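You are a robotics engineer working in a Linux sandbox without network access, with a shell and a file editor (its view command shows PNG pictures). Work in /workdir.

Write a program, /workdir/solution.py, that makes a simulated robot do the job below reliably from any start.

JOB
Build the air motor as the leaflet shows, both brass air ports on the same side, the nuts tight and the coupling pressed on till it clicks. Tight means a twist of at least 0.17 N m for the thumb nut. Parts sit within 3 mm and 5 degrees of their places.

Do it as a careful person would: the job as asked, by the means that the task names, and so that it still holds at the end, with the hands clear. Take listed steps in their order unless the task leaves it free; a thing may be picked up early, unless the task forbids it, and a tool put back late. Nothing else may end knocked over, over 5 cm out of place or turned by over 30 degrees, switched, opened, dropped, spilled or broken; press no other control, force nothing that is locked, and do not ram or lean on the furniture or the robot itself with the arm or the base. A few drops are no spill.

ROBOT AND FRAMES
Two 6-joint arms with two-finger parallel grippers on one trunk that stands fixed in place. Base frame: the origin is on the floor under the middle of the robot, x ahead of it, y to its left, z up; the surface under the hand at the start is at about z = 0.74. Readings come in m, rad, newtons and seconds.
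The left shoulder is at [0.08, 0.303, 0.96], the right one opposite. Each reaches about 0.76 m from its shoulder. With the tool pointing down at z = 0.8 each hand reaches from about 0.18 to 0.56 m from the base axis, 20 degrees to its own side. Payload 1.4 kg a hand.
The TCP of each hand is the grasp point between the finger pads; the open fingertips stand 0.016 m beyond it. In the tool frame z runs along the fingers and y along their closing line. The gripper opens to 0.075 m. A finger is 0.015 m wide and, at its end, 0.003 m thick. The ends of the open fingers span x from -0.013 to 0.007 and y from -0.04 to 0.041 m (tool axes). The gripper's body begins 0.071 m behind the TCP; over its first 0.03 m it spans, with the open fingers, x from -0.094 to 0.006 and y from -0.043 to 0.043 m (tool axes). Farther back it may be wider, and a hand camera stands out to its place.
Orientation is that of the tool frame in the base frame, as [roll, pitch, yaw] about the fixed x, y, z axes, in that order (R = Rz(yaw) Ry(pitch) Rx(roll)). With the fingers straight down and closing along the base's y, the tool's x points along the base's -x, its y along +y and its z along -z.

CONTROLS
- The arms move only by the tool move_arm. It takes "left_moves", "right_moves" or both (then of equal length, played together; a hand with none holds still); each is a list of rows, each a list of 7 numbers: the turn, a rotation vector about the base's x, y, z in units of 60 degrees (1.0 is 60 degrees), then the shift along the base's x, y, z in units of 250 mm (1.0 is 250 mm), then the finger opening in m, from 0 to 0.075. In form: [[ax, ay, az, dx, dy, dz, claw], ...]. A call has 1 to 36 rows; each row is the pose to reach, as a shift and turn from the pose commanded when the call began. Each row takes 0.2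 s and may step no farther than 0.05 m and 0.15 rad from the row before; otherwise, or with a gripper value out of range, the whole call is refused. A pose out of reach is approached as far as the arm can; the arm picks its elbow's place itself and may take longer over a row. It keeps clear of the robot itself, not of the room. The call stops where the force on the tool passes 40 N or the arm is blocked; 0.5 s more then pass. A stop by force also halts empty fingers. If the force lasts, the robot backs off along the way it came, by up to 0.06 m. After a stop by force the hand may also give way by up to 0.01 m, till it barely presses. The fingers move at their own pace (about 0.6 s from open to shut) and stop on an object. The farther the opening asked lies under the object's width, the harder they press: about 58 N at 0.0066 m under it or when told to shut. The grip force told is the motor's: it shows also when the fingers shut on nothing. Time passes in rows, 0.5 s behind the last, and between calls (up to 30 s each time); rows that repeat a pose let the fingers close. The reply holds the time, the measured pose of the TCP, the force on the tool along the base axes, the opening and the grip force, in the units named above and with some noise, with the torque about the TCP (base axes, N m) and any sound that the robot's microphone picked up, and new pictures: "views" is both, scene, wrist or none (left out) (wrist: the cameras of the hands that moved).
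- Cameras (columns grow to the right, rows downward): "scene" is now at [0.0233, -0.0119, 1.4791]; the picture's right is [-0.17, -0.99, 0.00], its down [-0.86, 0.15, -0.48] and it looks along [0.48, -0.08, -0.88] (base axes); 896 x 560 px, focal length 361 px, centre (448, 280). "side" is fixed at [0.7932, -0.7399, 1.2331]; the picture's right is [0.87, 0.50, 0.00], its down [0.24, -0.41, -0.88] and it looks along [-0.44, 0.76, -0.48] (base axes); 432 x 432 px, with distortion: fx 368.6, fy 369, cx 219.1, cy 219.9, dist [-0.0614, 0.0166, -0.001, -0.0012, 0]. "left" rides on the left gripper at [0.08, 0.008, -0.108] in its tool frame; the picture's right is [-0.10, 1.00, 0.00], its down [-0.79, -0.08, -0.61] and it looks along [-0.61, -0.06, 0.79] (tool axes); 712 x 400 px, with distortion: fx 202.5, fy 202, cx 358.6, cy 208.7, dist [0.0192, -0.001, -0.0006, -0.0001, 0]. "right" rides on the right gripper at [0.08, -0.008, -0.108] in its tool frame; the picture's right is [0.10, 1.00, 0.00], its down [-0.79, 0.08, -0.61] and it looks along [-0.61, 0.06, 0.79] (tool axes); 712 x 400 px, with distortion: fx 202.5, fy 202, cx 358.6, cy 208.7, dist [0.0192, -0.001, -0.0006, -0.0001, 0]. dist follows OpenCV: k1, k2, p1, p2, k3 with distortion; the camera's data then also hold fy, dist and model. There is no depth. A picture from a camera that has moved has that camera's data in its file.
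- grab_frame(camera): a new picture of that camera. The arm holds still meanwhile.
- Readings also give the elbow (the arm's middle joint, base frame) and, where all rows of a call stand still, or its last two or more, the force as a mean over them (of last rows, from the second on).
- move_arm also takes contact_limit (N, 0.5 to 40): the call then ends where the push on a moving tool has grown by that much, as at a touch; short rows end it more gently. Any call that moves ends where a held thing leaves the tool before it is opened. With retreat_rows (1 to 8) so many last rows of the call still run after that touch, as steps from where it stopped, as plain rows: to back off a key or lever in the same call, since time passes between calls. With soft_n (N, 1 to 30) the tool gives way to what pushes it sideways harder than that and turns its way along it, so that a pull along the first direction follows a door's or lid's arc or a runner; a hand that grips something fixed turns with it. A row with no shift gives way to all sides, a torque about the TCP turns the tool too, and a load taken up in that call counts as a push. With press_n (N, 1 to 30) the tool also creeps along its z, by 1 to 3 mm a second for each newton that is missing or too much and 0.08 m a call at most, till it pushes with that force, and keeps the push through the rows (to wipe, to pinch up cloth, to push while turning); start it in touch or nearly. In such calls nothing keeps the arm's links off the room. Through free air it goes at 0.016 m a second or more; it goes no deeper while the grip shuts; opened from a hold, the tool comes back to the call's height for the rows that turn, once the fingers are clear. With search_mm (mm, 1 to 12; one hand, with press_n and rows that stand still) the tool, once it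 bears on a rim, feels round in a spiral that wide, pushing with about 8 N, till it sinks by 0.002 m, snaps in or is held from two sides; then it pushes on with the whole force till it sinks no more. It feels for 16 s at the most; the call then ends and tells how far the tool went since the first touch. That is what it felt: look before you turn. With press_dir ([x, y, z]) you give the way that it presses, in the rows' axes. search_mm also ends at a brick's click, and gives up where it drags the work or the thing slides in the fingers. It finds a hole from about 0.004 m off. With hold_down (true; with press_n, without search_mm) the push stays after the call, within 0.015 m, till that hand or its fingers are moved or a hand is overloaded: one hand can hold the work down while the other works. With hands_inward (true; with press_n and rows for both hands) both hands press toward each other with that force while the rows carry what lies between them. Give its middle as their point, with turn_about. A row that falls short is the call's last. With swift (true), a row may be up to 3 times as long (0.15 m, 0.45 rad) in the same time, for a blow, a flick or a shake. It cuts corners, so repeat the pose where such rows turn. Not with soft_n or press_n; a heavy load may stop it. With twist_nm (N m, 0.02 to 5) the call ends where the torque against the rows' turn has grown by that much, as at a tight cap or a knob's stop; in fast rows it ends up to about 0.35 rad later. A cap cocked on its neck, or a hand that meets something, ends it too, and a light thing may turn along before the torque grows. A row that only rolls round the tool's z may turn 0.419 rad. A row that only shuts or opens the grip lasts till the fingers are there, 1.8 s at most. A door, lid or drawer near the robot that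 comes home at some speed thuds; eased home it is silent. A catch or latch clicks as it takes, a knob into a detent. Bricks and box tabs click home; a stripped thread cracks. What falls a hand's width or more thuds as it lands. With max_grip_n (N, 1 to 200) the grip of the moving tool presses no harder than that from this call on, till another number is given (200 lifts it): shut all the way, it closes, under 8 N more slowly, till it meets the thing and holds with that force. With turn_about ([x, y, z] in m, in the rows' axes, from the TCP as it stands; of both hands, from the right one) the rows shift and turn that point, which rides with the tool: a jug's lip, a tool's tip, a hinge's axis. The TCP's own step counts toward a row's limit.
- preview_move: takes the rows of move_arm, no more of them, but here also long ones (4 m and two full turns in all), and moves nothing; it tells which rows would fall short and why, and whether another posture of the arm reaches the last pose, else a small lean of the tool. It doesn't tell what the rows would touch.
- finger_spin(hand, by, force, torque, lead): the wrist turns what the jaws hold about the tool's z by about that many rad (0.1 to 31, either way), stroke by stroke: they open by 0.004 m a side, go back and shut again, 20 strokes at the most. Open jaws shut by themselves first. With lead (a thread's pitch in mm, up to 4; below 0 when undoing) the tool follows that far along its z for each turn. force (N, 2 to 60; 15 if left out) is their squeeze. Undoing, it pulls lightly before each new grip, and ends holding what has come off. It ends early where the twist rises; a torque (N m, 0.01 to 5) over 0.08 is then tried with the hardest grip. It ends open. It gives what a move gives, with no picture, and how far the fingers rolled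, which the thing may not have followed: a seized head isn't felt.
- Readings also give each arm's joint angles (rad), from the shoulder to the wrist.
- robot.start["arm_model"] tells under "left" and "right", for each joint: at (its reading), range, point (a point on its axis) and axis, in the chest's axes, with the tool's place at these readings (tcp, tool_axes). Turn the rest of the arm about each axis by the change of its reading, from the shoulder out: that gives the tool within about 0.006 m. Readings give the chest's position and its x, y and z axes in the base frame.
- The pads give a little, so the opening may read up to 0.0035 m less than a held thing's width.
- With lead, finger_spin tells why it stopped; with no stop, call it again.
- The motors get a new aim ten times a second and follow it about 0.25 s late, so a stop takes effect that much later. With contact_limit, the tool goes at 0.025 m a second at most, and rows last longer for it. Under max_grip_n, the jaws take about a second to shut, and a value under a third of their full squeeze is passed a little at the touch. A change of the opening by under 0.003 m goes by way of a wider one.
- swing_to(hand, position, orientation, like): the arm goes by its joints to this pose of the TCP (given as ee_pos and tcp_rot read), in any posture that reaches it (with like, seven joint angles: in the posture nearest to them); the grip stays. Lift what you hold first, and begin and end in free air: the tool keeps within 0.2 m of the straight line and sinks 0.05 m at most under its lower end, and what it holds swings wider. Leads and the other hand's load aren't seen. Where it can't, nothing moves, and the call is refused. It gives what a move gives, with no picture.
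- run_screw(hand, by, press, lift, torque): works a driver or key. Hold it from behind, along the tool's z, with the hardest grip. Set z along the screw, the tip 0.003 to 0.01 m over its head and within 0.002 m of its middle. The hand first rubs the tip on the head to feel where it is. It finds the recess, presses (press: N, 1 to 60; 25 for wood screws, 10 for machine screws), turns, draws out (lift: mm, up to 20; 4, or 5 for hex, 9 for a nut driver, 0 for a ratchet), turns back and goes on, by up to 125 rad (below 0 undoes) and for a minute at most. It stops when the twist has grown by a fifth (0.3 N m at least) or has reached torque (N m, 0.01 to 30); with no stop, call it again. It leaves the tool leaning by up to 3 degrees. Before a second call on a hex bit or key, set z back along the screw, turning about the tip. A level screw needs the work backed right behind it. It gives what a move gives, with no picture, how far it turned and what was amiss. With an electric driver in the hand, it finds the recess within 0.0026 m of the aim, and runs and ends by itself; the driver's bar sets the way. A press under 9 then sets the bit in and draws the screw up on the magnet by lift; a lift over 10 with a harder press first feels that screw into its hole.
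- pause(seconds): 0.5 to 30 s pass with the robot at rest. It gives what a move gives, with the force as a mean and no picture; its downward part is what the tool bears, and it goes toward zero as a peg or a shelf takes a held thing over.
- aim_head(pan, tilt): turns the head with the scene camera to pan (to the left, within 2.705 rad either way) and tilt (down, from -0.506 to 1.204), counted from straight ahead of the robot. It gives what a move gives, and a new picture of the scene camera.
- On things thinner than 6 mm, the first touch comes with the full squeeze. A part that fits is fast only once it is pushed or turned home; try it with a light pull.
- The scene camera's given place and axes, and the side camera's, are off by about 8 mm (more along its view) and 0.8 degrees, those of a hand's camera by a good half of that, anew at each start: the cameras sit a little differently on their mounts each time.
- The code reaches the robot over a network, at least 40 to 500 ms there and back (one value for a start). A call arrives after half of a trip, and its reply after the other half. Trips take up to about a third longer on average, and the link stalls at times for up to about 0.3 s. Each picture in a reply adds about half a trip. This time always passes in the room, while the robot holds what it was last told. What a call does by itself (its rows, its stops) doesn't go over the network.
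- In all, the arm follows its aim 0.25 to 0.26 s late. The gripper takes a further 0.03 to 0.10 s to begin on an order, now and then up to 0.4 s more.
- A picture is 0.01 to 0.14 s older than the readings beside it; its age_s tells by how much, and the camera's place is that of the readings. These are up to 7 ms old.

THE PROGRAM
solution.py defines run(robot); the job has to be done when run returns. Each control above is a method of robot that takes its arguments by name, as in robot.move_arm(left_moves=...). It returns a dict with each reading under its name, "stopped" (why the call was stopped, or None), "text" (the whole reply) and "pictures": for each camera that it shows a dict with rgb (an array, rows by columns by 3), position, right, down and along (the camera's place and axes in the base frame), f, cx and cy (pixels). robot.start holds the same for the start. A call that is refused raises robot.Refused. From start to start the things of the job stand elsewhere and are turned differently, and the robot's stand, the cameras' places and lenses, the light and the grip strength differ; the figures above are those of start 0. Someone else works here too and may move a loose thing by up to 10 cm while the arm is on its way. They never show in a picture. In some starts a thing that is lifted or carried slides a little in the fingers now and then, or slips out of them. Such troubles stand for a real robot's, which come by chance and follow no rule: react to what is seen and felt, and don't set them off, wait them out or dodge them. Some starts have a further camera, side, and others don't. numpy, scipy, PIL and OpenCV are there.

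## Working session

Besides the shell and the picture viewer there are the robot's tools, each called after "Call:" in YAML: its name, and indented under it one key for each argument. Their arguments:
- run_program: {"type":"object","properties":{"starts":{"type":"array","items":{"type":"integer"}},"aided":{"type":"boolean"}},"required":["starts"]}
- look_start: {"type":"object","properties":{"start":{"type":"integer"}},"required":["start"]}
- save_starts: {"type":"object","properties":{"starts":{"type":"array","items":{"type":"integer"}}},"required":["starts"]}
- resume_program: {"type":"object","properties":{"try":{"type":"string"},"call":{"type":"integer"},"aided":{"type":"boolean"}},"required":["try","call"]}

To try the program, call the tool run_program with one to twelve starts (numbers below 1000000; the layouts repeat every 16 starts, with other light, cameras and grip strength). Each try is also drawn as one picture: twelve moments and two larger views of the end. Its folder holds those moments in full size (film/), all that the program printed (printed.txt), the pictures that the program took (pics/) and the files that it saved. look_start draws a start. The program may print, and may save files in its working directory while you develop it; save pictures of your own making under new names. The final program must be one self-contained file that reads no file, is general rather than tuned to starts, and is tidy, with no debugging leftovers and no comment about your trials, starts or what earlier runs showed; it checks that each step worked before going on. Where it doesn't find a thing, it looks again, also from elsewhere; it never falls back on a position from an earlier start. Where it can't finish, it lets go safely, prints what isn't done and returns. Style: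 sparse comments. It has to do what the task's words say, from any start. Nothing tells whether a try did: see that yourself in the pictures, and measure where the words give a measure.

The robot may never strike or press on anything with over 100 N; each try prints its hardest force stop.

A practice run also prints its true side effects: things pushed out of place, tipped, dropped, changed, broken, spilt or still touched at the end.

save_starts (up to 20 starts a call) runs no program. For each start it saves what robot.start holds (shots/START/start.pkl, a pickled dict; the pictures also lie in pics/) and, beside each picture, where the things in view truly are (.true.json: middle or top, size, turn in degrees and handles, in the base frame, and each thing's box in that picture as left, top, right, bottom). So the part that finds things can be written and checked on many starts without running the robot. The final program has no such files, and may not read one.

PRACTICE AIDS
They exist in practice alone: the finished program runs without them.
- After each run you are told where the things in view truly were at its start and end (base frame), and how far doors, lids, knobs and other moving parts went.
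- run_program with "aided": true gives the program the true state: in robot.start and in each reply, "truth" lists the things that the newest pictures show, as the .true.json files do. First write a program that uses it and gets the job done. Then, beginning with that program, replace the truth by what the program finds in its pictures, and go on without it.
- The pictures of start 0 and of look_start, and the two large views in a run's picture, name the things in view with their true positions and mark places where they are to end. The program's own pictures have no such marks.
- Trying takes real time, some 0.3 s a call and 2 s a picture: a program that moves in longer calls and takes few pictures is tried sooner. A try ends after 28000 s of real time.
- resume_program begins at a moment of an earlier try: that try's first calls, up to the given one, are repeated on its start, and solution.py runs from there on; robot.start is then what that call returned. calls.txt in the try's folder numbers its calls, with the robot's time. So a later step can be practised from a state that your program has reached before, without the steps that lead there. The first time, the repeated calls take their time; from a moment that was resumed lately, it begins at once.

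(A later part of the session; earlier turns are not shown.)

```bash
cd /workdir; cat src/c_vision.py src/d_filter.py src/e_scene.py
```

```text
# ---------------------------------------------------------------- pictures

HUES = {"green": (-128, 30, 0.12), "yellow": (-78, 20, 0.22), "orange": (-40, 20, 0.2),
        "red": (-3, 20, 0.2), "blue": (127, 28, 0.36)}


class View:
    """One picture, taken by the camera frame `camera`."""

    def __init__(self, picture, camera):
        self.camera, self.rgb = camera, picture["rgb"]
        self.f = np.array([picture["f"], picture.get("fy", picture["f"])])
        self.c = np.array([picture["cx"], picture["cy"]]) - 0.4
        self.k = np.array(picture.get("dist", np.zeros(5)), float)
        self.size = np.array(self.rgb.shape[1::-1])
        ycc = cv2.cvtColor(self.rgb, cv2.COLOR_RGB2YCrCb).astype(np.float32) * np.float32([1, 1.3, 1.3])
        self.image = cv2.GaussianBlur(ycc, (0, 0), 0.5)
        self.maps = {}

    def pixels(self, C):
        p = np.clip(C[..., :2] / np.maximum(C[..., 2:], 1e-3), -3, 3)
        x, y = p[..., 0], p[..., 1]
        r = x * x + y * y
        k1, k2, p1, p2, _ = self.k
        g = 1 + k1 * r + k2 * r * r
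        return self.c + self.f * np.stack([x * g + 2 * p1 * x * y + p2 * (r + 2 * x * x),
                                           y * g + p1 * (r + 2 * y * y) + 2 * p2 * x * y], -1)

    def project(self, P):
        return self.pixels(apply(inv(self.camera.pose()), P))

    def within(self, uv, border=3):
        return (uv > border).all(-1) & (uv < self.size - 1 - border).all(-1)

    def on_plane(self, uv, z):
        """Where the rays of these pixels meet the level z."""
        uv = np.asarray(uv, float)
        ray = np.concatenate([(uv - self.c) / self.f, np.ones(uv.shape[:-1] + (1,))], -1)
        for _ in range(4):
            ray[..., :2] += (uv - self.pixels(ray)) / self.f
        T = self.camera.pose()
        ray = ray @ T[:3, :3].T
        return T[:3, 3] + ray * ((z - T[2, 3]) / np.minimum(ray[..., 2:], -1e-3))

    def sample(self, image, uv, how=cv2.INTER_LINEAR):
        uv = np.atleast_2d(uv).astype(np.float32)
        return cv2.remap(image, uv[..., 0], uv[..., 1], how, borderMode=cv2.BORDER_REPLICATE)

    def colour(self, name):
        """How much each pixel looks like that material, judged against the bench's own colour."""
        if not self.maps:
            log = np.log(cv2.GaussianBlur(self.rgb.astype(np.float32), (0, 0), 0.6) + 10)
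            tone = np.dstack([log[..., 0] - log[..., 1], log[..., 2] - log[..., 1], log[..., 1]])
            uv = np.mgrid[4:self.size[0]:6, 4:self.size[1]:6].reshape(2, -1).T
            P, t = self.on_plane(uv, TABLE), tone[uv[:, 1], uv[:, 0]]
            t = t[(P[:, 0] > 0.2) & (P[:, 0] < 0.75) & (np.abs(P[:, 1]) < 0.55) & (t[:, 2] > np.log(60))]
            t = t[(t[:, 1] - t[:, 0] < 0.6) & (t[:, 1] - t[:, 0] > np.quantile(t[:, 1] - t[:, 0], 0.7) - 0.08)] \
                if len(t) > 50 else t
            bench = np.median(t, 0) if len(t) > 50 else np.array([-0.1, 0.14, np.log(140)])
            a, b, light = np.moveaxis(tone - bench.astype(np.float32), 2, 0)
            self.tone = a, b, light
            hue, strength = np.degrees(np.arctan2(b + 0.13, a - 0.1)), np.hypot(b + 0.13, a - 0.1)
            for key, (middle, width, least) in HUES.items():
                self.maps[key] = (ramp(np.abs(wrap(hue - middle, 360)), width * 1.2, width * 0.7)
                                  * ramp(strength, least * 0.7, least * 1.3))
            plain = ramp(sum(self.maps.values()), 0.6, 0.1)
            grey = ramp(a - b, 0.06, 0.15) * plain
            self.maps["dark"] = ramp(light, -0.55, -0.85) * plain
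            self.maps["white"] = grey * ramp(light, 0.08, 0.25)
            self.maps["metal"] = grey * (1 - self.maps["dark"]) * (1 - 0.7 * self.maps["white"])
        return self.maps[name].astype(np.float32)

    def responses(self):
        """Edge strength for eight directions of the edge's normal, blurred for the coarse search."""
        if not hasattr(self, "oriented"):
            image = cv2.GaussianBlur(self.image, (0, 0), 0.7)
            gx, gy = cv2.Sobel(image, -1, 1, 0, scale=1 / 8), cv2.Sobel(image, -1, 0, 1, scale=1 / 8)
            xx, xy, yy = ((u * v) @ np.ones(3, np.float32) for u, v in ((gx, gx), (gx, gy), (gy, gy)))
            maps = []
            for a in np.arange(8) * np.pi / 4:
                m = np.maximum(np.float32(np.cos(a)) * (xx - yy) + np.float32(2 * np.sin(a)) * xy, 0) / (xx + yy + 9)
                m = m * m
                maps.append(cv2.GaussianBlur(m - 0.5 * cv2.blur(m, (13, 13)), (0, 0), 0.9))
            self.oriented = np.pad(np.array(maps), ((0, 0), (PAD, PAD), (PAD, PAD)))
        return self.oriented

    def edges_near(self, uv, normal, sigma):
        """Offset along the normal, and strength, of the likeliest edge at each point."""
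        reach = np.ceil(2.5 * sigma + 1)
        t = np.arange(-reach - 0.5, reach + 0.51, 0.5)
        line, along = uv[:, None] + normal[:, None] * t[:, None], (normal[:, ::-1] * [1, -1])[:, None]
        profile = sum(self.sample(self.image, line + k * along, cv2.INTER_CUBIC) for k in (-0.8, 0, 0.8)) / 3
        g = norm(profile[:, 2:] - profile[:, :-2])
        t, mid = t[2:-2], g[:, 1:-1]
        score = ((mid >= g[:, :-2]) & (mid > g[:, 2:])) * np.sqrt(mid) * np.exp(-0.5 * (t / sigma) ** 2)
        k, i = score.argmax(1), np.arange(len(uv))
        a, b, c = g[i, k], g[i, k + 1], g[i, k + 2]
        offset = t[k] + np.clip(0.25 * (a - c) / np.minimum(a - 2 * b + c, -1e-6), -0.3, 0.3)
        return offset, np.where(score.max(1) > 0, b, 0)


PAD = 64


class Outline:
    """The edge points of a body that one view shows, with the body's expected pose rel in that view."""

    def __init__(self, view, body, others, where=None):
        self.view, self.body, shape = view, body, body.shape
        camera, T = view.camera.pose(), body.pose() if where is None else where
        self.rel, eye = inv(camera) @ T, apply(inv(T), camera[:3, 3])
        e = shape.edges(eye)
        if isinstance(shape, Shape):
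            e = e[~shape.blocks(e[:, 10:], eye)]
        total = e[:, 9].sum() + 1e-9
        C = apply(self.rel, e[:, :3])
        e = e[(C[:, 2] > 0.02) & view.within(view.pixels(C))]
        for other in others:
            if other is not body and len(e):
                U = inv(other.pose()) @ T
                a, b = apply(U, shape.middle) - other.shape.middle, apply(U, eye) - other.shape.middle
                nearest = a + (b - a) * np.clip(a @ (a - b) / ((b - a) @ (b - a)), 0, 1)
                if norm(nearest) < shape.span + other.shape.span:
                    e = e[~other.shape.blocks(apply(U, e[:, 10:]), apply(U, eye))]
        self.P, self.tangent, self.out, self.weight = e[:, :3], e[:, 3:6], e[:, 6:9], e[:, 9]
        self.seen = self.weight.sum() / total
        self.size = self.linear(self.rel)[3].sum() if len(e) else 0

    def linear(self, rel):
        """Pixels, edge normals, their change with the body's pose, and weights."""
        C = apply(rel, self.P)
        uv = self.view.pixels(C)
        D = (self.view.pixels(C[:, None] + 1e-5 * rel[:3, :3].T) - uv[:, None]) / 1e-5
        t = np.einsum("nji,nj->ni", D, self.tangent)
        normal = unit(t[:, ::-1] * [1, -1])
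        g = np.einsum("nji,ni->nj", D, normal)
        sign = np.where((g * self.out).sum(1) < 0, -1, 1)[:, None]
        weight = self.weight * np.minimum(1, norm(t) * 0.8 * MM) * self.view.within(uv)
        return uv, normal * sign, np.c_[g, np.cross(self.P, g)] * sign, weight

    def measure(self, rel, sigma):
        """Information matrix and vector on the pose at rel, and the share of edges found there."""
        uv, normal, J, weight = self.linear(rel)
        offset, strength = self.view.edges_near(uv, normal, sigma)
        clear = strength ** 2 / (strength ** 2 + 20)
        share = (weight * clear / (1 + (offset / 0.9) ** 4)).sum() / (weight.sum() + 1e-9)
        w = weight * clear / (1 + (offset / (0.6 * sigma)) ** 2) ** 1.5 / 0.8 ** 2
        # Blur makes a thing look a little fatter or thinner; that unknown is taken out.
        J = np.c_[J, self.weight >= 1]
        H, b = J.T @ (J * w[:, None]), J.T @ (w * offset)
        k = H[:6, 6] / (H[6, 6] + 1 / 0.2 ** 2)
        return H[:6, :6] - np.outer(k, H[6, :6]), b[:6] - k * b[6], share

    def settle(self, rel, prior, sigmas):
        """The best pose near rel, given the inverse covariance around the expected pose."""
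        for sigma in sigmas:
            H, b, share = self.measure(rel, sigma)
            rel = nudge(rel, np.linalg.solve(H + prior, b - prior @ twist(self.rel, rel)))
        return rel, share

    def tint(self, rel, reach=0):
        """How well the body's colour fills its outline, for each shift up to reach pixels."""
        shape = self.body.shape
        if shape.colour is None:
            return np.zeros((2 * reach + 1, 2 * reach + 1), np.float32)
        polygons = [self.view.pixels(apply(rel, blob)) for blob in shape.blobs]
        uv = np.vstack(polygons)
        lo = np.clip(uv.min(0) - 6, 0, self.view.size - 2).astype(int)
        hi = np.clip(uv.max(0) + 7, lo + 1, self.view.size).astype(int)
        mask = np.zeros((hi - lo)[::-1], np.uint8)
        for p in polygons:
            cv2.fillConvexPoly(mask, cv2.convexHull(np.round((p - lo) * 8).astype(np.int32)), 1, shift=3)
        ring = cv2.dilate(mask, np.ones((9, 9), np.uint8)) - cv2.dilate(mask, np.ones((3, 3), np.uint8))
        kernel = mask / (mask.sum() + 1.0) - 0.7 * ring / (ring.sum() + 1.0)
        area = np.pad(self.view.colour(shape.colour), reach)[lo[1]:hi[1] + 2 * reach, lo[0]:hi[0] + 2 * reach]
        return cv2.matchTemplate(area, kernel.astype(np.float32), cv2.TM_CCORR)

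    def search(self, cov, keep=3):
        """Likely poses within the covariance, as (score, pose), by sliding the outline over the picture."""
        uv, normal, J, weight = self.linear(self.rel)
        centre = np.average(self.P, 0, weight + 1e-9)
        at = self.view.pixels(apply(self.rel, centre))
        G = np.array([self.view.pixels(apply(nudge(self.rel, d), centre)) - at for d in np.eye(6) * 1e-5]).T / 1e-5
        S = G @ cov @ G.T + 0.3 * np.eye(2)
        K = cov @ G.T @ np.linalg.inv(S)
        root = np.linalg.cholesky(cov - K @ G @ cov + 1e-12 * np.eye(6))
        size, ways = np.linalg.eigh((J @ root).T @ (J @ root * weight[:, None]) / (weight.sum() + 1e-9))
        steps = [np.linspace(-2, 2, 2 * n + 1) * (n > 0)
                 for n in np.minimum(np.sqrt(np.maximum(size, 0)) * 2 / 1.6, [0, 0, 0, 1, 2, 5]).astype(int)]
        trials = np.array(np.meshgrid(*steps)).reshape(6, -1).T
        trials = trials[np.argsort(norm(trials))[:45]]
        reach = int(np.clip(3 * np.sqrt(np.linalg.eigvalsh(S)[1]), 2, PAD - 1))
        shifts = np.moveaxis(np.mgrid[-reach:reach + 1, -reach:reach + 1][::-1], 0, 2)
        ground = 0.5 * self.tint(self.rel, reach) - 0.012 * np.einsum("...i,ij,...j", shifts, np.linalg.inv(S), shifts)
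        pick = np.searchsorted(np.cumsum(weight), (np.arange(110) + 0.5) / 110 * weight.sum())
        pick = np.minimum(pick, len(weight) - 1)
        ways_of = np.round(np.arctan2(normal[pick, 1], normal[pick, 0]) / (np.pi / 8)).astype(int) % 8
        maps, found = self.view.responses(), []
        for trial in trials:
            d = root @ ways @ trial
            p = self.view.pixels(apply(nudge(self.rel, d), self.P[pick]))
            p = np.round(np.clip(p, 0, self.view.size - 1)).astype(int) + PAD - reach
            score = sum(maps[k, y:y + 2 * reach + 1, x:x + 2 * reach + 1] for k, (x, y) in zip(ways_of, p))
            score = 1.6 * score / len(pick) + ground - 0.008 * trial @ trial
            i = np.unravel_index(score.argmax(), score.shape)
            found.append((score[i], d, shifts[i]))
        best = []
        for score, d, shift in sorted(found, key=lambda f: -f[0])[:keep]:
            move = K @ shift
            for _ in range(2):
                move += K @ (at + shift - self.view.pixels(apply(nudge(self.rel, d + move), centre)))
            best.append((score, nudge(self.rel, d + move)))
        return best


# ---------------------------------------------------------------- the filter

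class Filter:
    """Covariance P over all unknowns; x is the correction that is not yet taken into them."""

    def __init__(self):
        self.x, self.P, self.frames = np.zeros(0), np.zeros((0, 0)), []

    def add(self, frame, sd):
        n = len(self.x)
        self.x = np.pad(self.x, (0, len(sd)))
        self.P = np.pad(self.P, (0, len(sd)))
        self.P[n:, n:] = np.diag(np.square(sd))
        self.frames.append(frame)
        return slice(n, n + len(sd))

    def solve(self, terms):
        """Sets x from terms (A, H, z) with H A x = z, and returns the covariance that would follow."""
        if not terms:
            self.x[:] = 0
            return self.P
        A, z = np.vstack([t[0] for t in terms]), np.concatenate([t[2] for t in terms])
        HA = np.vstack([t[1] @ t[0] for t in terms])
        gain = self.P @ A.T @ np.linalg.inv(np.eye(len(z)) + HA @ self.P @ A.T)
        self.x = gain @ z
        P = self.P - gain @ HA @ self.P
        return (P + P.T) / 2

    def commit(self, terms):
        self.P = self.solve(terms)
        for frame in self.frames:
            frame.commit()
        self.x[:] = 0

    def between(self, a, b):
        """Pose of b in a's frame, and its change with the unknowns."""
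        rel = inv(a.pose()) @ b.pose()
        return rel, b.jacobian() - adjoint(inv(rel)) @ a.jacobian()

    def constrain(self, a, b, error, sd):
        """Takes in that error(pose of b in a's frame) is zero, to within sd."""
        rel, A = self.between(a, b)
        e = np.atleast_1d(error(rel))
        D = np.array([np.atleast_1d(error(nudge(rel, d))) - e for d in np.eye(6) * 1e-6]).T / 1e-6
        H = np.diag(1 / np.square(np.broadcast_to(sd, e.shape)))
        self.commit([(D @ A, H, -H @ e)])


class Frame:
    """An uncertain pose relative to a parent frame."""

    def __init__(self, filt, parent, rel, sd, shape=None, name=""):
        self.filter, self.parent, self.rel, self.shape, self.name = filt, parent, rel, shape, name
        self.i = filt.add(self, sd)

    def local(self):
        return nudge(self.rel, self.filter.x[self.i])

    def commit(self):
        self.rel = self.local()

    def pose(self):
        return self.local() if self.parent is None else self.parent.pose() @ self.local()

    def jacobian(self):
        J = np.zeros((6, len(self.filter.x)))
        if self.parent is not None:
            J = adjoint(inv(self.local())) @ self.parent.jacobian()
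        J[:, self.i] += np.eye(6)
        return J

    def loosen(self, sd, axes=None):
        """Adds uncertainty, given in the body's own axes or in those of the world pose `axes`."""
        A = np.eye(6) if axes is None else adjoint(inv(self.pose()) @ axes)
        self.filter.P[self.i, self.i] += A @ np.diag(np.square(sd)) @ A.T

    def reset(self, parent, rel, sd):
        self.parent, self.rel = parent, rel
        self.filter.P[self.i] = self.filter.P[:, self.i] = 0
        self.loosen(sd)

    def attach(self, parent):
        """Hands the frame to another parent without moving it."""
        rel, A = self.filter.between(parent, self)
        P = self.filter.P
        P[self.i] = A @ P
        P[:, self.i] = P @ A.T
        self.parent, self.rel = parent, rel


def rigid(T):
    u, _, v = np.linalg.svd(T[:3, :3])
    return pose(u @ v, T[:3, 3])


def told_pose(picture):
    return rigid(pose(np.array([picture[k] for k in ("right", "down", "along")]).T, picture["position"]))


def read_pose(reply, side):
    return pose(Rotation.from_euler("xyz", reply[side + "_tcp_rot"]).as_matrix(), reply[side + "_ee_pos"])


class ToolFrame:
    """Where a hand truly is: its reading, plus errors of the joints (fixed, sagging, wandering) and of the mounts."""
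    FIXED, SAG, WANDER, SHOULDER, FLANGE = slice(0, 6), slice(6, 10), slice(10, 16), slice(16, 22), slice(22, 28)
    DRIFT = 0.15 * DEG

    def __init__(self, filt, side, reply):
        self.filter, self.side, self.shape, self.name = filt, side, Gripper(), side
        sd = np.r_[np.array([0.8, 1, 1, 3, 3, 3.5, 0.3, 0.3, 0.3, 0.4]) * DEG, [self.DRIFT] * 6,
                   spread(4, 0.6), spread(0.6, 0.5)]
        self.i, self.errors, self.q, self.key = filt.add(self, sd), np.zeros(len(sd)), None, None
        self.errors[self.SAG] = np.array([0.3, 0.25, 0.45, 1.2]) * DEG
        # The arm is set up so that the joint errors shift the tool little in the middle of its range.
        q = joints(side, pose(DOWN, SHOULDER[side] * [0, 0.7, 0] + [0.38, 0, 0.85]))
        mix = np.eye(len(sd))
        mix[16:19, self.FIXED] = -DOWN @ jacobian(side, q)[:3]
        filt.P[self.i, self.i] = mix @ filt.P[self.i, self.i] @ mix.T
        self.read(reply)

    def read(self, reply):
        self.reading, self.shape.gap = read_pose(reply, self.side), reply[self.side + "_finger_gap"]
        q = joints(self.side, self.reading)
        if q is not None:
            if self.q is not None:
                self.forget(np.exp(-np.abs(q - self.q) / 0.5 - np.abs(q - self.q).max() / 3))
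            self.q = q

    def forget(self, stay):
        i, P, stay = np.arange(28)[self.WANDER] + self.i.start, self.filter.P, np.broadcast_to(stay, 6)
        self.errors[self.WANDER] *= stay
        P[i] *= stay[:, None]
        P[:, i] *= stay
        P[i, i] += (1 - stay ** 2) * self.DRIFT ** 2

    def design(self, q):
        T, points, axes = chain(self.side, q)
        hand = apply(T, [-0.04, 0, -0.11])
        levers = [(0.3 * points[2] + 0.4 * points[3] + 0.3 * hand - points[1]) / 0.3,
                  (0.5 * points[3] + 0.4 * hand - 0.9 * points[2]) / 0.25, (hand - points[3]) / 0.1, (hand - points[4]) / 0.1]
        sag = np.zeros((6, 4))
        sag[1:5] = np.diag([r[0] * a[1] - r[1] * a[0] for r, a in zip(levers, axes[1:])])
        return np.hstack([np.eye(6), sag, np.eye(6)])

    def mounts(self, e):
        shoulder = pose(None, SHOULDER[self.side])
        return nudge(shoulder, e[self.SHOULDER]) @ inv(shoulder), nudge(np.eye(4), e[self.FLANGE])

    def true_pose(self, q):
        e = self.errors + self.filter.x[self.i]
        stand, flange = self.mounts(e)
        return stand @ forward(self.side, q + self.design(q) @ e[:16]) @ flange

    def joints_for(self, T):
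        """The joint readings at which the hand is truly at T, and the room left to the joints' ends."""
        stand, flange = self.mounts(self.errors)
        true = joints(self.side, inv(stand) @ T @ inv(flange))
        if slack(true) < -0.2:
            return None, -1.0
        q = true - self.design(true - self.errors[self.FIXED]) @ self.errors[:16]
        return q, min(slack(q), slack(true) + 0.02)

    def pose(self):
        key = self.q.tobytes() + (self.errors + self.filter.x[self.i]).tobytes()
        if key != self.key:
            self.key, self.cached = key, self.true_pose(self.q)
        return self.cached

    def jacobian(self):
        J = np.zeros((6, len(self.filter.x)))
        J[:, self.i] = np.hstack([jacobian(self.side, self.q) @ self.design(self.q),
                                  adjoint(inv(self.pose()) @ pose(None, SHOULDER[self.side])), np.eye(6)])
        return J

    def commit(self):
        self.errors += self.filter.x[self.i]


def term(filt, outline, rel, sigma):
    """What one outline, fitted at rel, says about the filter's unknowns."""
    now, A = filt.between(outline.view.camera, outline.body)
    H, b, _ = outline.measure(rel, sigma)
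    soft = np.linalg.inv(np.eye(6) + H @ np.diag(spread(0.06, 0.1) ** 2))
    return A, soft @ H, soft @ (b + H @ (twist(now, rel) + A @ filt.x))


class Match:
    def __init__(self, outline, rel, prior):
        self.outline = outline
        self.rel, self.share = outline.settle(rel, prior, (2, 1.6, 1.3, 1))
        d = twist(outline.rel, self.rel)
        self.tint, self.surprise = outline.tint(self.rel)[0, 0], d @ prior @ d
        self.score = self.share + 0.5 * self.tint - 0.008 * self.surprise


def locate(view, body, others, cov, places=(None,)):
    """The best match of a body near its expected pose, or near one of several; None if it is out of sight."""
    cov = cov + np.diag(spread(0.15, 0.15) ** 2)
    found = []
    for place in places:
        outline = Outline(view, body, others, place)
        if outline.size > 8:
            found += [(score, outline, rel) for score, rel in outline.search(cov, 3 if len(places) == 1 else 1)]
    found.sort(key=lambda f: -f[0])
    return max((Match(outline, rel, np.linalg.inv(cov)) for _, outline, rel in found[:4]),
               key=lambda m: m.score, default=None)


class Scene:
    """All that is known about the bench."""

    def __init__(self):
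        self.filter = Filter()
        self.things, self.tools, self.walls = [], [], np.zeros((0, 3))

    def add(self, kind, T, sd):
        thing = Frame(self.filter, None, T, sd, SHAPES[kind], kind)
        self.things.append(thing)
        return thing

    def all(self, kind):
        return [t for t in self.things if t.name == kind]

    def cloud(self, near, reach=0.3, without=()):
        clouds = [self.walls]
        for thing in self.things:
            T = thing.pose()
            if thing not in without and norm(T[:3, 3] - near) < reach + thing.shape.span:
                clouds.append(apply(T, thing.shape.skin))
        P = np.vstack(clouds)
        return P[norm(P - near) < reach]

    def doubt(self, camera, body, P=None):
        A = self.filter.between(camera, body)[1]
        return A @ (self.filter.P if P is None else P) @ A.T

    def fit(self, view, wanted=(), extra=3, skip=()):
        """Corrects the filter by one view, from the wanted things and a few landmarks. Returns the matches."""
        filt, others, camera = self.filter, self.things + self.tools, view.camera
        ranked = []
        for thing in self.things:
            if thing not in skip and (thing in wanted or not isinstance(thing.parent, ToolFrame)):
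                C = apply(inv(camera.pose()) @ thing.pose(), thing.shape.middle)
                if C[2] > 0.02 and view.within(view.pixels(C), -40):
                    outline = Outline(view, thing, others)
                    if outline.seen > (0.08 if thing in wanted else 0.4):
                        ranked.append((outline.size * outline.seen * DISTINCT.get(thing.shape.colour, 1), thing))
        ranked = [thing for _, thing in sorted(ranked, key=lambda r: -r[0])]
        marks = [thing for thing in ranked if thing not in wanted][:extra]
        terms, P, found = [], filt.P, {}
        for thing in ranked:
            if thing in wanted or thing in marks:
                match = locate(view, thing, others, self.doubt(camera, thing, P))
                if match and match.share > 0.42 and match.score > (0.52 if thing in wanted else 0.65):
                    found[thing] = match
                    terms.append(term(filt, match.outline, match.rel, 1))
                    P = filt.solve(terms)
        outlines = [Outline(view, thing, others) for thing in found]
        for sigma in (1.3, 1, 1):
            terms = [term(filt, o, filt.between(camera, o.body)[0], sigma) for o in outlines if o.size > 4]
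            filt.solve(terms)
        filt.commit(terms)
        return found


DISTINCT = {"metal": 0.4, "orange": 0.5, "white": 0.15}
```

```bash
cd /workdir; cat src/f_arm.py src/g_grasp.py
```

```text
# ---------------------------------------------------------------- moving the arms

STIFFNESS = np.array([80, 80, 80, 40, 10, 10])
STICK = 2.4 * MM


class Trouble(Exception):
    """A step has failed in a way that the caller may be able to mend."""


def camera_mount(side):
    s = 1 if side == "left" else -1
    return rigid(pose(np.array([[-0.0975 * s, -0.7866, -0.6097], [0.9952, -0.077 * s, -0.0597 * s], [0, -0.6126, 0.7904]]),
                      [0.08, 0.008 * s, -0.1066]))


class Arm:
    """One arm. Poses given to it are true poses of the tool."""

    def __init__(self, robot, scene, side):
        self.robot, self.scene, self.side = robot, scene, side
        self.tool = ToolFrame(scene.filter, side, robot.start)
        self.camera = Frame(scene.filter, self.tool, camera_mount(side), spread(4, 0.4))
        self.command, self.opening, self.held, self.other = self.tool.reading, 0.075, None, None
        self.reply, self.load, self.trim = robot.start, 0.0, np.zeros(3)
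        self.home = pose(tool_axes(0), [0.24, np.sign(SHOULDER[side][1]) * 0.44, 0.95])
        scene.tools.append(self.tool)

    def pose(self):
        return self.tool.pose()

    def reach(self, *poses):
        return min(self.tool.joints_for(T)[1] for T in poses)

    def outward(self, T):
        return unit((T[:3, 3] - SHOULDER[self.side]) * [1, 1, 0])

    def take(self, reply):
        self.reply = reply
        for tool in self.scene.tools:
            tool.read(reply)
        return reply

    def play(self, commands, opening=None, **options):
        self.opening = self.opening if opening is None else opening
        for i in range(0, len(commands), 36):
            part = commands[i:i + 36]
            rows = [[*(rotvec(T[:3, :3] @ self.command[:3, :3].T) / (60 * DEG)).tolist(),
                     *((T[:3, 3] - self.command[:3, 3]) / 0.25).tolist(), float(self.opening)] for T in part]
            reply = self.take(self.robot.move_arm(**{self.side + "_moves": rows}, **options))
            self.command = self.tool.reading if reply["stopped"] else part[-1]
            if reply["stopped"]:
                break
        return reply

    def aim(self, T, push=0.0):
        """The joint command that holds the hand at T under its load while it pushes down."""
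        q, room = self.tool.joints_for(T)
        if room < -0.01:
            raise Trouble("a pose is out of reach")
        force = (self.load - push) * T[2, :3]
        point = apply(self.held.rel, self.held.shape.middle) if self.held else np.array([0, 0, 0.016])
        return q + jacobian(self.side, q).T @ np.r_[force, np.cross(point, force)] / STIFFNESS

    def follow(self, poses, opening=None, step=0.04, hold=0, push=0.0, **options):
        """Goes through the poses, from each to the next by its joints."""
        commands, q = [self.command], joints(self.side, self.command)
        for T in poses:
            goal = np.clip(self.aim(T, push), Q_MIN - [0, 0, 0.06, 0, 0, 0], Q_MAX)
            q = goal if q is None else q
            d = twist(commands[-1], forward(self.side, goal))
            n = max(1, int(np.ceil(max(norm(d[:3]) / step, norm(d[3:]) / 0.14))))
            while True:
                part = [forward(self.side, q + (goal - q) * (i + 1) / n) for i in range(n)]
                steps = np.array([twist(a, b) for a, b in zip([commands[-1], *part], part)])
                if norm(steps[:, :3]).max() < 0.048 and norm(steps[:, 3:]).max() < 0.147 or n > 80:
                    break
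                n += 1
            commands, q = commands + part, goal
        return self.play(commands[1:] + commands[-1:] * hold, opening, **options)

    def line(self, T, opening=None, step=0.02, **options):
        start = self.pose()
        n = max(1, int(np.ceil(norm(T[:3, 3] - start[:3, 3]) / step)))
        return self.follow([blend(start, T, (i + 1) / n) for i in range(n)], opening, **options)

    def miss(self, T):
        return T[:3, 3] - self.pose()[:3, 3]

    def sink(self, T, gain=0.0, **options):
        """A step down to T. The joints stick, so the command leads by the trim, which is learnt in free air."""
        self.line(shifted(T, self.trim), **options)
        self.trim = np.clip(self.trim + gain * self.miss(T), -0.012, 0.012)
        return self.miss(T)

    def resync(self, T):
        """Having come to T in free air, takes any large miss as an error in the remembered command."""
        error = forward(self.side, self.tool.joints_for(T)[0]) @ inv(self.tool.reading)
        if norm(self.miss(T)) > 0.007 or norm(rotvec(error[:3, :3])) > 1.5 * DEG:
            self.command = inv(error) @ self.command
            return True
        return False

    def fingers(self, opening, **options):
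        return self.play([self.command], opening, **options)

    def view(self):
        return View(self.robot.grab_frame(camera=self.side)["pictures"][self.side], self.camera)

    def look(self, *wanted, **options):
        self.last = self.view()
        return self.scene.fit(self.last, wanted, **options)

    def surface(self, T=None):
        """Points on the hand, the forearm and the upper arm."""
        T = self.pose() if T is None else T
        t = np.linspace(0, 1, 7)[:, None, None, None]
        hand = [(p[:, None] * t + p * (1 - t)).reshape(-1, 3) for p in Gripper.pieces(self.tool.shape.gap)]
        hand = np.unique(np.round(np.vstack(hand) / 0.008), axis=0) * 0.008
        points = chain(self.side, self.tool.joints_for(T)[0])[1]
        bones = np.vstack([np.linspace(points[i], points[i + 1], 9) for i in (1, 2, 3)])
        ball = 0.04 * unit(np.array(block(*[(-1, 0, 1)] * 3), float))
        return np.vstack([apply(T, hand), (bones[:, None] + ball).reshape(-1, 3)])

    def clearance(self, T, gap, points):
        low = min(apply(T, p)[:, 2].min() for p in Gripper.pieces(gap)[::-1]) - TABLE
        return min(low, Gripper.distance(apply(inv(T), points), gap))

    def outline(self, T):
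        """Corners of the hand and its load."""
        P = np.vstack(Gripper.pieces(self.opening))
        return apply(T, np.vstack([P, apply(self.held.rel, self.held.shape.corners)]) if self.held else P)

    def raised(self, T, level):
        """Poses that take the hand and its load from T up above a level, drawing in where the reach ends."""
        path, inward = [], -self.outward(T)
        need = level - self.outline(T)[:, 2].min()
        for _ in range(int(np.ceil(need / 0.03))):
            T = shifted(T, UP * need / np.ceil(need / 0.03))
            for _ in range(12):
                if self.reach(T) > 0.015:
                    break
                T = shifted(T, inward * 0.004)
            path.append(T)
        return path

    def route_room(self, poses, gap):
        """The least room that the hand and its load have along a route, not counting its tight ends."""
        qs = [self.tool.joints_for(T) for T in poses]
        if min(room for _, room in qs[1:]) < 0:
            return -1.0
        points = np.vstack([self.scene.cloud(self.pose()[:3, 3], 2, [self.held]), self.other.surface()])
        load = self.held and ConvexHull(apply(self.held.rel, self.held.shape.corners[::3])).equations
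        least = 0.03
        for (a, _), (b, _) in zip(qs, qs[1:]):
            for t in np.linspace(0, 1, int(np.abs(b - a).max() / 0.04) + 2)[1:]:
                T = self.tool.true_pose(a + t * (b - a))
                near = points[np.abs(points - T[:3, 3]).max(1) < 0.28]
                room = self.clearance(T, gap, near)
                if self.held:
                    P = apply(inv(T), near[norm(near - T[:3, 3]) < 0.11])
                    room = min(room, self.outline(T)[:, 2].min() - TABLE, *(P @ load[:, :3].T + load[:, 3]).max(1))
                ends = min(norm(T[:3, 3] - E[:3, 3]) for E in (poses[0], poses[-1]))
                least = min(least, room + max(0, 0.014 - 0.25 * ends))
        return least

    def travel(self, T, opening=None):
        """Goes to T through free air."""
        start, best = self.pose(), (-1.0, None)
        gap = max(self.tool.shape.gap, self.opening if opening is None else opening)
        routes = [(None, []), (0.79, []), (0.845, []), (0.88, []), (0.86, [self.home])]
        for level, via in routes:
            poses = [*self.raised(start, level), *via, *self.raised(T, level)[::-1], T] if level else [T]
            room = self.route_room([start, *poses], gap)
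            best = max(best, (room, poses), key=lambda b: b[0])
            if room > 0.012:
                break
        if best[0] < 0.003:
            raise Trouble("no free way for the %s arm" % self.side)
        self.follow(best[1], opening, hold=1)
        self.trim = -STICK * UP
        if self.resync(T):
            self.follow([T])

    def park(self):
        if norm(self.pose()[:3, 3] - self.home[:3, 3]) > 0.02:
            self.travel(self.home)
# ---------------------------------------------------------------- choosing a grip

class Grip:
    """Where a part is gripped: how low the fingertips reach on it, its width there, and from which headings."""

    def __init__(self, tip, width, turns=None, back=0.0):
        self.tip, self.width, self.back = tip * MM, width * MM, back * MM
        self.turns = None if turns is None else np.array([t + k for t in turns for k in (0, 180)]) * DEG
        self.wide, self.narrow = min(0.075, self.width + 0.022), self.width + 0.008

    def tool(self, turn, tilt):
        """The tool's pose in the part's frame."""
        R = tool_axes(turn, tilt)
        pad = np.array([4 * MM * np.clip(tilt / (30 * DEG), -1, 1), 0, 0.016])
        return pose(R, rz(turn) @ [-self.back, 0, self.tip] - R @ pad)


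GRIPS = {"base": Grip(5, 54, (-33, 33)), "cylinder": Grip(16, 54, (-33, 33)), "plate": Grip(2.5, 54, (-30, 0, 30)),
         "rotor": Grip(55, 10), "bearing": Grip(3.5, 26), "vane": Grip(28, 3, (0,), 1.5), "nut": Grip(15, 24),
         "coupling": Grip(10, 22)}
WEIGHTS = {"base": 4.0, "cylinder": 3.0, "plate": 2.5, "rotor": 2.5, "bearing": 0.2, "vane": 0.0, "nut": 0.4, "coupling": 0.3}
TILTS = np.array([0, 10, 20, 30, 38, 45, 50, 55, 60, -15]) * DEG
AROUND = np.arange(-180, 180, 15) * DEG


def strain(arm, T, gap, points, rise, least=0.0025):
    """The cost of coming down to T from rise above it; infinite where that cannot be done."""
    room = arm.reach(T)
    if room < 0.03:
        return np.inf
    room = min(room, arm.reach(shifted(T, UP * rise)))
    if room < 0.03 or arm.reach(shifted(T, 0.01 * arm.outward(T))) < 0:
        return np.inf
    floor = min(apply(T, p)[:, 2].min() for p in Gripper.BODY) - TABLE - 0.006
    P = apply(inv(T), points)
    free = min(floor, *(Gripper.distance(P - h * T[2, :3], gap) for h in (0, 0.012, 0.03)))
    if free < least:
        return np.inf
    return 0.04 / room + 0.003 / (free - least + 0.001) + 0.1 * abs(arm.tool.joints_for(T)[0][5])


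class Plan:
    def __init__(self, cost, arm, thing, grip, hold, target):
        self.cost, self.arm, self.thing, self.grip, self.hold, self.target = cost, arm, thing, grip, hold, target


def plan_carry(scene, arms, thing, targets, rise, tilts=(-15, 60), grip=None):
    """The best way to take a thing and bring it down to one of the targets, or None."""
    grip, here, best = grip or GRIPS[thing.name], thing.pose(), None
    points = [scene.cloud(T[:3, 3], 0.3, [thing]) for T in (here, targets[0])]
    own = thing.shape.skin[thing.shape.skin[:, 2] > grip.tip + 0.03]
    for arm in arms:
        for tilt in TILTS[(TILTS >= tilts[0] * DEG) & (TILTS <= tilts[1] * DEG)]:
            base = 1.5 * tilt ** 2 + 0.3 * (tilt < 0)
            if best and best.cost < base:
                continue
            ends = None
            for turn in AROUND if grip.turns is None else grip.turns:
                hold = grip.tool(turn, tilt)
                cost = base + strain(arm, here @ hold, grip.wide, points[0], 0.025)
                if cost == np.inf or Gripper.distance(apply(inv(hold), own), grip.wide, False) < 0.001:
                    continue
                if grip.turns is not None:
                    ends = [(strain(arm, T @ hold, grip.narrow, points[1], rise, -0.001), T @ hold) for T in targets]
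                elif ends is None:
                    ends = [T @ grip.tool(a, tilt) for T in targets for a in AROUND]
                    ends = [(strain(arm, T, grip.narrow, points[1], rise, -0.001), T) for T in ends]
                more, end = min(ends, key=lambda e: e[0])
                if cost + more < (best.cost if best else np.inf):
                    best = Plan(cost + more, arm, thing, grip, hold, end @ inv(hold))
    return best
```

```bash
cd /workdir; cat src/h_job.py dev/hook.py dev/t5.py dev/mk.sh dev/lg.sh
```

```text
# ---------------------------------------------------------------- the job

def note(*words):
    pass


class Seat:
    """Where a part belongs on another. Heights over it: where the part first meets something, and is let go."""

    def __init__(self, on, place, entry, release=0.0, tilts=(-15, 30), turn=0.0):
        self.on, self.rel = on, pose(rz(turn), np.array(place) * MM)
        self.entry, self.release, self.tilts = entry * MM, release * MM, tilts

    def pose(self):
        return self.on.pose() @ self.rel

    def targets(self, thing, height=0.0):
        period = thing.shape.period or 2 * np.pi
        return [self.pose() @ pose(rz(a), UP * height) for a in np.arange(0, 2 * np.pi - 0.01, period)]


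class Job:
    def __init__(self, robot):
        self.robot, self.scene = robot, Scene()
        self.filter = self.scene.filter
        self.left, self.right = self.arms = [Arm(robot, self.scene, side) for side in SHOULDER]
        self.left.other, self.right.other = self.right, self.left
        self.world = Frame(self.filter, None, np.eye(4), np.zeros(6))
        self.built = []
        for arm in self.arms:
            match = locate(View(robot.start["pictures"][arm.side], arm.camera), arm.tool, [],
                           self.scene.doubt(arm.camera, arm.tool))
            self.filter.commit([term(self.filter, match.outline, match.rel, 1)])

    # ------------------------------------------------------------ taking and leaving

    def come_to(self, plan):
        """Brings the open fingers round a thing."""
        arm, thing, grip = plan.arm, plan.thing, plan.grip
        arm.other.park()

        def goal(height=0.0):
            return shifted(thing.pose() @ plan.hold, UP * height)

        top = apply(thing.pose(), thing.shape.corners)[:, 2].max()
        arm.travel(arm.raised(goal(), max(top + 0.02, arm.outline(goal())[:, 2].min() + 0.045))[-1], grip.wide)
        if thing not in arm.look(thing):
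            raise Trouble("the %s is not where it was" % thing.name)
        arm.follow([*arm.raised(goal(0.02), arm.outline(arm.pose())[:, 2].min() - 0.01)[::-1], goal(0.02)])
        arm.sink(goal(0.012), 0.8)
        arm.look(thing)
        arm.sink(goal(0.004), 0.7)
        note("  at grip", mm(arm.sink(goal())))
        arm.look(thing)

    def pick(self, plan):
        arm, thing, grip = plan.arm, plan.thing, plan.grip
        self.come_to(plan)
        gap = arm.fingers(0)[arm.side + "_finger_gap"]
        note("closed", gap, arm.reply[arm.side + "_finger_force"])
        self.clasp(arm, thing, grip)
        arm.load = WEIGHTS[thing.name]
        path = arm.raised(arm.pose(), arm.outline(arm.pose())[:, 2].min() + 0.025)
        arm.follow(path, step=0.015)
        note("  lifted", thing.name, mm(arm.miss(path[-1])), state(arm))
        arm.look(thing)

    def clasp(self, arm, thing, grip):
        thing.attach(arm.tool)
        arm.held = thing
        thing.loosen(spread([0.4, 2, 0.3], [2, 0.7, 2]), arm.pose())
        arm.tool.forget(0.7)
        point = [0, 0, grip.tip + 0.004]
        self.filter.constrain(arm.tool, thing, lambda T: [apply(T, point)[1], T[1, 2]], [0.2 * MM, 0.4 * DEG])
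        if thing.name == "vane":
            self.filter.constrain(arm.tool, thing, lambda T: T[1, 0], 0.3 * DEG)

    def release(self, arm, opening):
        thing, arm.held, arm.load = arm.held, None, 0.0
        thing.attach(self.world)
        arm.fingers(opening)
        arm.tool.forget(0.7)
        return thing

    def stand(self, thing, level=TABLE):
        """Takes in that a thing stands upright on a level."""
        thing.loosen(spread([1, 1, 3], [3, 3, 1.5]))
        self.filter.constrain(self.world, thing, lambda T: [T[2, 3] - level, T[2, 0], T[2, 1]], [0.05 * MM, 1e-3, 1e-3])

    def back_off(self, arm, height=0.03):
        path = arm.raised(arm.pose(), arm.outline(arm.pose())[:, 2].min() + height)
        arm.follow(path, step=0.02)
        arm.resync(path[-1])

    def set_down(self, plan):
        arm, thing = plan.arm, plan.thing

        def goal(height):
            return shifted(plan.target, UP * height) @ inv(thing.rel)

        arm.travel(goal(0.02))
        arm.look(thing)
        arm.sink(goal(0.008), 0.8)
        arm.sink(goal(0.001))
        arm.sink(goal(-0.001), push=arm.load, step=0.005)
        note("  set down", mm(arm.miss(goal(0))), state(arm))
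        self.release(arm, plan.grip.wide)
        self.stand(thing)
        self.back_off(arm)
        arm.look(thing)

    def free_spots(self, without, near, avoid=0.0):
        """Places on the bench that both hands reach from above, the roomiest first."""
        P = self.scene.cloud(np.array([0.3, 0, TABLE]), 0.5, without)[::3, :2]
        spots = np.array([(x, y) for x in np.arange(0.24, 0.42, 0.02) for y in np.arange(-0.16, 0.161, 0.02)])
        far = np.max([norm(spots - s[:2]) for s in SHOULDER.values()], 0)
        room = np.array([norm(P - s).min() for s in spots])
        score = np.minimum(room, 0.11) - 0.1 * norm(spots - near) - 2 * np.maximum(far - 0.41 - avoid, 0)
        return [np.r_[s, TABLE] for s in spots[np.argsort(-score)]]

    def fetch(self, thing, targets, rise, tilts):
        """Takes a thing so that it can be put on one of the targets, moving it nearer first if need be."""
        for _ in range(3):
            plan = plan_carry(self.scene, self.arms, thing, targets(), rise, tilts)
            if plan:
                note("PLAN", thing.name, plan.arm.side, "%.2f" % plan.cost, show(thing.pose() @ plan.hold), show(plan.target @ plan.hold))
                self.pick(plan)
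                return plan
            spot = self.free_spots([thing], [0.34, 0], 0.03)[0]
            turns = AROUND[::2] if thing.shape.period else [0]
            plan = plan_carry(self.scene, self.arms, thing, [pose(rz(a), spot) for a in turns], 0.025)
            if not plan:
                break
            note("RELAY", thing.name, plan.arm.side, "%.2f" % plan.cost, show(thing.pose() @ plan.hold), show(plan.target @ plan.hold))
            self.pick(plan)
            self.set_down(plan)
        raise Trouble("no hand can take the %s" % thing.name)

    # ------------------------------------------------------------ fitting parts

    def place_base(self):
        base = self.base = self.scene.all("base")[0]
        spot = self.free_spots([base], [0.3, 0])[0]
        vanes = np.mean([v.pose()[:3, 3] for v in self.scene.all("vane")], 0)
        away = spot - min(SHOULDER.values(), key=lambda s: norm(s - vanes))
        yaw = np.arctan2(away[1], away[0]) + np.pi / 2
        self.set_down(self.fetch(base, lambda: [pose(rz(yaw + a * DEG), spot) for a in (0, -10, 10)], 0.025, (-15, 60)))
        self.built = [base]

    def over(self, plan, seat, height, offset=(0, 0)):
        """The tool's pose that holds the part at a height over its seat."""
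        return seat.pose() @ plan.turn @ pose(None, [*offset, height]) @ inv(plan.thing.rel)

    def height(self, thing, seat):
        return (inv(seat.pose()) @ thing.pose())[2, 3]

    def carry_to(self, thing, seat):
        plan = self.fetch(thing, lambda: seat.targets(thing, seat.release), seat.entry - seat.release + 0.02, seat.tilts)
        plan.turn = pose(rz(heading(inv(seat.pose()) @ plan.target)))
        top = max(apply(t.pose(), t.shape.corners)[:, 2].max() for t in self.built)
        arm = plan.arm
        arm.travel(arm.raised(self.over(plan, seat, seat.entry + 0.02), top + 0.012)[-1] if top + 0.012 > seat.pose()[2, 3] + seat.entry + 0.02 else self.over(plan, seat, seat.entry + 0.02))
        arm.look(thing, *self.built)
        return plan

    def enter(self, plan, seat, entry, depth, offsets=((0, 0),) * 4, start=0.012):
        """Lines the part up over an opening and lets it in by depth. Says whether it went in."""
        arm, thing = plan.arm, plan.thing
        for offset in offsets:
            def goal(height):
                return self.over(plan, seat, entry + height, offset)

            arm.line(goal(start + 0.004))
            arm.sink(goal(start - 0.003), 0.8)
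            arm.sink(goal(0.005), 0.6)
            arm.look(thing, *self.built)
            arm.sink(goal(0.003), 0.5)
            for height in (0.0018, 0.0012, 0.0007):
                miss = arm.sink(goal(height), 0.5)
                if norm(miss[:2]) < 0.45 * MM:
                    break
            after = arm.sink(goal(-depth), step=0.002)
            note("ENTER", thing.name, mm(offset), "before", mm(miss), "after", mm(after), "h %.1f" % (self.height(thing, seat) * 1e3), state(arm))
            if self.height(thing, seat) < entry - min(0.6 * depth, 0.004):
                return True
            start = 0.011
            self.base.loosen(spread([0.3, 0.3, 0], [0, 0, 0.3]))
            thing.loosen(spread(0.3, 1))
        return False

    def seat(self, thing, seat, turn, sd):
        thing.reset(seat.on, seat.rel @ turn, sd)
        self.built.append(thing)

    def inspect(self, arm, thing, seat):
        """The part's pose over its seat, as the hand's camera sees it."""
        self.base.loosen(spread([0.7, 0.7, 0], [0, 0, 0.7]))
        thing.loosen(spread([0.3, 0.3, 3], [2, 2, 0]))
        found = arm.look(thing, *self.built)
        T = inv(seat.pose()) @ thing.pose()
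        note("INSPECT", thing.name, thing in found, show(T))
        return T

    def press(self, arm, T, force, opening):
        """Pushes with the fingertips, which touch at the tool pose T."""
        arm.line(shifted(T, UP * 0.012), opening)
        arm.trim = -STICK * UP
        arm.sink(shifted(T, UP * 0.006), 0.8)
        for push in np.linspace(0, force, 4):
            miss = arm.sink(T, push=push, step=0.01)
            note("  press", push, mm(miss), state(arm))
        arm.sink(T)

    def fit_bearing(self, thing, seat):
        plan = self.carry_to(thing, seat)
        arm = plan.arm
        if seat.entry > 0.01 and not self.enter(plan, seat, seat.entry, 0.006):
            raise Trouble("the bearing does not go on the shaft")
        if seat.entry > 0.01:
            arm.sink(self.over(plan, seat, 0.009), step=0.004)
            arm.sink(self.over(plan, seat, 0.002), step=0.002)
            note("  pocket", self.height(thing, seat), state(arm))
        elif not self.enter(plan, seat, 0.008, 0.0045):
            raise Trouble("the bearing does not go in")
        arm.sink(self.over(plan, seat, 0.003), push=2)
        note("  deep", self.height(thing, seat), state(arm))
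        self.release(arm, 0.034)
        self.back_off(arm, 0.015)
        self.seat(thing, seat, plan.turn, spread(0.2, 0.3))
        self.inspect(arm, thing, seat)
        R = tool_axes(heading(arm.pose()) + np.pi)
        self.press(arm, pose(R, seat.pose()[:3, 3] + UP * 0.024), 12, 0.015)
        self.back_off(arm, 0.02)
        arm.fingers(0.04)
        self.inspect(arm, thing, seat)
        thing.reset(seat.on, seat.rel @ plan.turn, spread(0.2, 0.3))

    def fit_over(self, thing, seat, sd):
        plan = self.carry_to(thing, seat)
        arm = plan.arm
        if not self.enter(plan, seat, seat.entry, 0.008):
            raise Trouble("the %s does not go on" % thing.name)
        for height in [h for h in (0.04, 0.02, 0.011, 0.004) if seat.release < h < seat.entry - 0.012] + [seat.release]:
            note("  down", height, mm(arm.sink(self.over(plan, seat, height), step=0.005)), state(arm))
        if not seat.release:
            note("  home", mm(arm.sink(self.over(plan, seat, 0), push=arm.load + 3)), state(arm))
            arm.sink(self.over(plan, seat, 0), push=arm.load)
        self.release(arm, plan.grip.narrow)
        self.back_off(arm, 0.03)
        self.seat(thing, seat, plan.turn, sd)
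        self.inspect(arm, thing, seat)
        return plan
# ---- dev hook
np.set_printoptions(precision=3,suppress=True,linewidth=170)
_log=open('dev.log','a',buffering=1)
class Spy:
    def __init__(s,robot,n=0): s.r=robot; s.n=n; s.start=robot.start; s.Refused=robot.Refused; s.clock=0; s.truth=None
    def __getattr__(s,k):
        f=getattr(s.r,k)
        def g(**kw):
            r=f(**kw); s.n+=1; s.clock=r.get('clock',s.clock); s.truth=r.get('truth',s.truth)
            extra=[l for l in r['text'].split('\n') if not l.startswith(('left_','right_','clock','chest','head','left joints','right joints','truth'))]
            if k!='grab_frame' and (extra or r['stopped']): note('  <%s>'%k,extra)
            return r
        return g
SPY=None
def note(*w): print('%4d %6.1f'%(SPY.n,SPY.clock),*w,file=_log)
_fit=Scene.fit
def err(t):
    if not SPY.truth: return ''
    c=apply(t.pose(),[0,-0.0015*(t.name in('base','cylinder')),t.shape.height/2]); L=[x for x in SPY.truth if x['name'].split()[-1]==t.name]
    if not L: return '?'
    x=min(L,key=lambda x:norm(c-x['centre'])); return 'E%s%s z%.0f-%.0f'%(t.name[:2],mm(c-x['centre']),*(np.array(x['foot_top_z'])*1e3-740))+(' y%.0f'%(wrap(heading(t.pose())-x['yaw']*DEG,t.shape.period)/DEG) if t.shape.period else '')
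def _spyfit(s,view,wanted=(),**kw):
    snap=io.BytesIO(); _P(snap).dump((s,view,wanted,kw)); open('v%04d.pkl'%SPY.n,'wb').write(snap.getvalue()) if SNAP else 0
    t0=time.time(); before=view.camera.pose(); rel={t:inv(before)@t.pose() for t in wanted}; found=_fit(s,view,wanted,**kw); after=view.camera.pose()
    outs=[Outline(view,t,s.things+s.tools) for t in dict.fromkeys([*found,*wanted])]
    note('  look',getattr(view.camera.parent,'side','head')[0],'%.1fs'%(time.time()-t0),' '.join('%s%s %.2f/%.2f/%.0f'%(t.name[:4],'*'*(t in wanted),m.share,m.tint,m.surprise) for t,m in found.items()),'MISS' if set(wanted)-set(found) else '',*[t.name for t in wanted if t not in found],
         *['| d%s %s'%(t.name[:3],f6(twist(rel[t],inv(after)@t.pose()))) for t in wanted[:1]],*[err(t) for t in wanted[:2]])
    cv2.imwrite('raw%04d.png'%SPY.n,view.rgb[...,::-1]); cv2.imwrite('o%04d.jpg'%SPY.n,draw(view,[(o,o.rel) for o in outs if len(o.P)]),[1,90])
    return found
Scene.fit=_spyfit
SNAP=True
_play=Arm.play
def _spyplay(s,commands,opening=None,**kw):
    r=_play(s,commands,opening,**kw)
    with open('moves.pkl','ab') as f: pickle.dump(dict(n=SPY.n,side=s.side,cmd=s.command,read=s.tool.reading,F=r[s.side+'_wrist_force'],Tq=r[s.side+'_torque'],held=s.held and s.held.name,kw=kw,true=s.pose()),f)
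    return r
Arm.play=_spyplay
def checkpoint(job,name=''):
    save(job,'ck%d.pkl'%SPY.n); note('CHECKPOINT',SPY.n,name)
def from_truth(job,T):
    sc=job.scene
    for n in 'base cylinder plate rotor nut coupling bearing vane'.split():
        for t in T.get(n,[]):
            Tt=pose(rz(t['yaw']*DEG),[*t['centre'][:2],t['foot_top_z'][0]])
            if n in('base','cylinder'): Tt=Tt@pose(None,[0,0.0015,0])
            sc.add(n,Tt,spread([0.6,0.6,0.05 if n not in('bearing','vane') else 0.3],[0.05,0.05,0.5 if SHAPES[n].period else 0.01] if n!='vane' else [1.5,1,1]))
    v=np.mean([t['centre'] for t in T['vane']],0); a=rz(T['vane'][0]['yaw']*DEG)
    sc.add('vane rack',pose(a,[*v[:2],0.74]),spread([1,1,0.05],[0.05,0.05,0.5]))
    b=np.mean([t['centre'] for t in T['bearing']],0)
    sc.add('bearing rack',pose(a,np.r_[b[:2],0.74]+a@[0,0.03,0]),spread([1,1,0.05],[0.05,0.05,0.5]))
    sc.walls=np.array([[0.71+0.6*z,y,0.74+z] for z in np.arange(0,0.27,0.02) for y in np.arange(-0.2,0.2,0.02)])
def state(arm): 
    r=arm.reply; s=arm.side
    return 'read-cmd %s F %s Tq %s gap %.4f'%(mm(arm.tool.reading[:3,3]-arm.command[:3,3]),r[s+'_wrist_force'],r[s+'_torque'],r[s+'_finger_gap'])
def begin(robot,resume=None):
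    global SPY
    SPY=Spy(robot,int(resume.split('ck')[-1][:-4]) if resume else 0)
    return load('/workdir/runs/'+resume,SPY) if resume else Job(SPY)
def run(robot):
    job=begin(robot); sc=job.scene; from_truth(job,truth(robot.start))
    for a in job.arms:
        a.travel(pose(tool_axes(-0.5*np.sign(SHOULDER[a.side][1]),20*DEG),[0.42,0.6*SHOULDER[a.side][1],0.9])); a.look(extra=6); a.park()
    job.place_base(); checkpoint(job,'base')
    self=job; thing=sc.all('bearing')[1]; seat=Seat(job.base,[0,0,8],8,4)
    GRIPS['bearing']=Grip(4.5,26)
    plan=self.carry_to(thing,seat); arm=plan.arm
    self.enter(plan,seat,0.008,0.0045,offsets=[(0,0)])
    for push in(0,2,5,10,15,0):
        arm.sink(self.over(plan,seat,0.0035),push=push); note('push',push,'h',self.height(thing,seat)*1e3,state(arm)); 
        if push in(0,15): arm.tool.forget(0.3); arm.look(thing,job.base)
    self.release(arm,0.034); self.back_off(arm,0.015); self.seat(thing,seat,plan.turn,spread(0.2,0.3)); self.inspect(arm,thing,seat)
    R=tool_axes(heading(arm.pose())+np.pi)
    for f in(5,15):
        self.press(arm,pose(R,seat.pose()[:3,3]+UP*0.024),f,0.015)
        self.back_off(arm,0.02); arm.fingers(0.04); self.inspect(arm,thing,seat)
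    checkpoint(job,'bearing')
#!/bin/bash
# usage: mk.sh experiment.py
cd /workdir; for f in src/*.py dev/util.py dev/hook.py "$@"; do cat $f; echo; echo; done > solution.py; python3 -m py_compile solution.py && echo built
#!/bin/bash
# lg.sh run from-pattern : log with looks cut down
f=$(ls -d /workdir/runs/$1*/ | head -1)dev.log
sed -n "/${2:-.}/,\$p" $f | sed -E 's/ [a-z]{3,4} [0-9.-]+\/[0-9.-]+\/[0-9]+//g; s/ Tq \[[^]]*\]//; s/, /,/g; s/ [0-9.]+s / /' | cut -c1-${3:-210}
```

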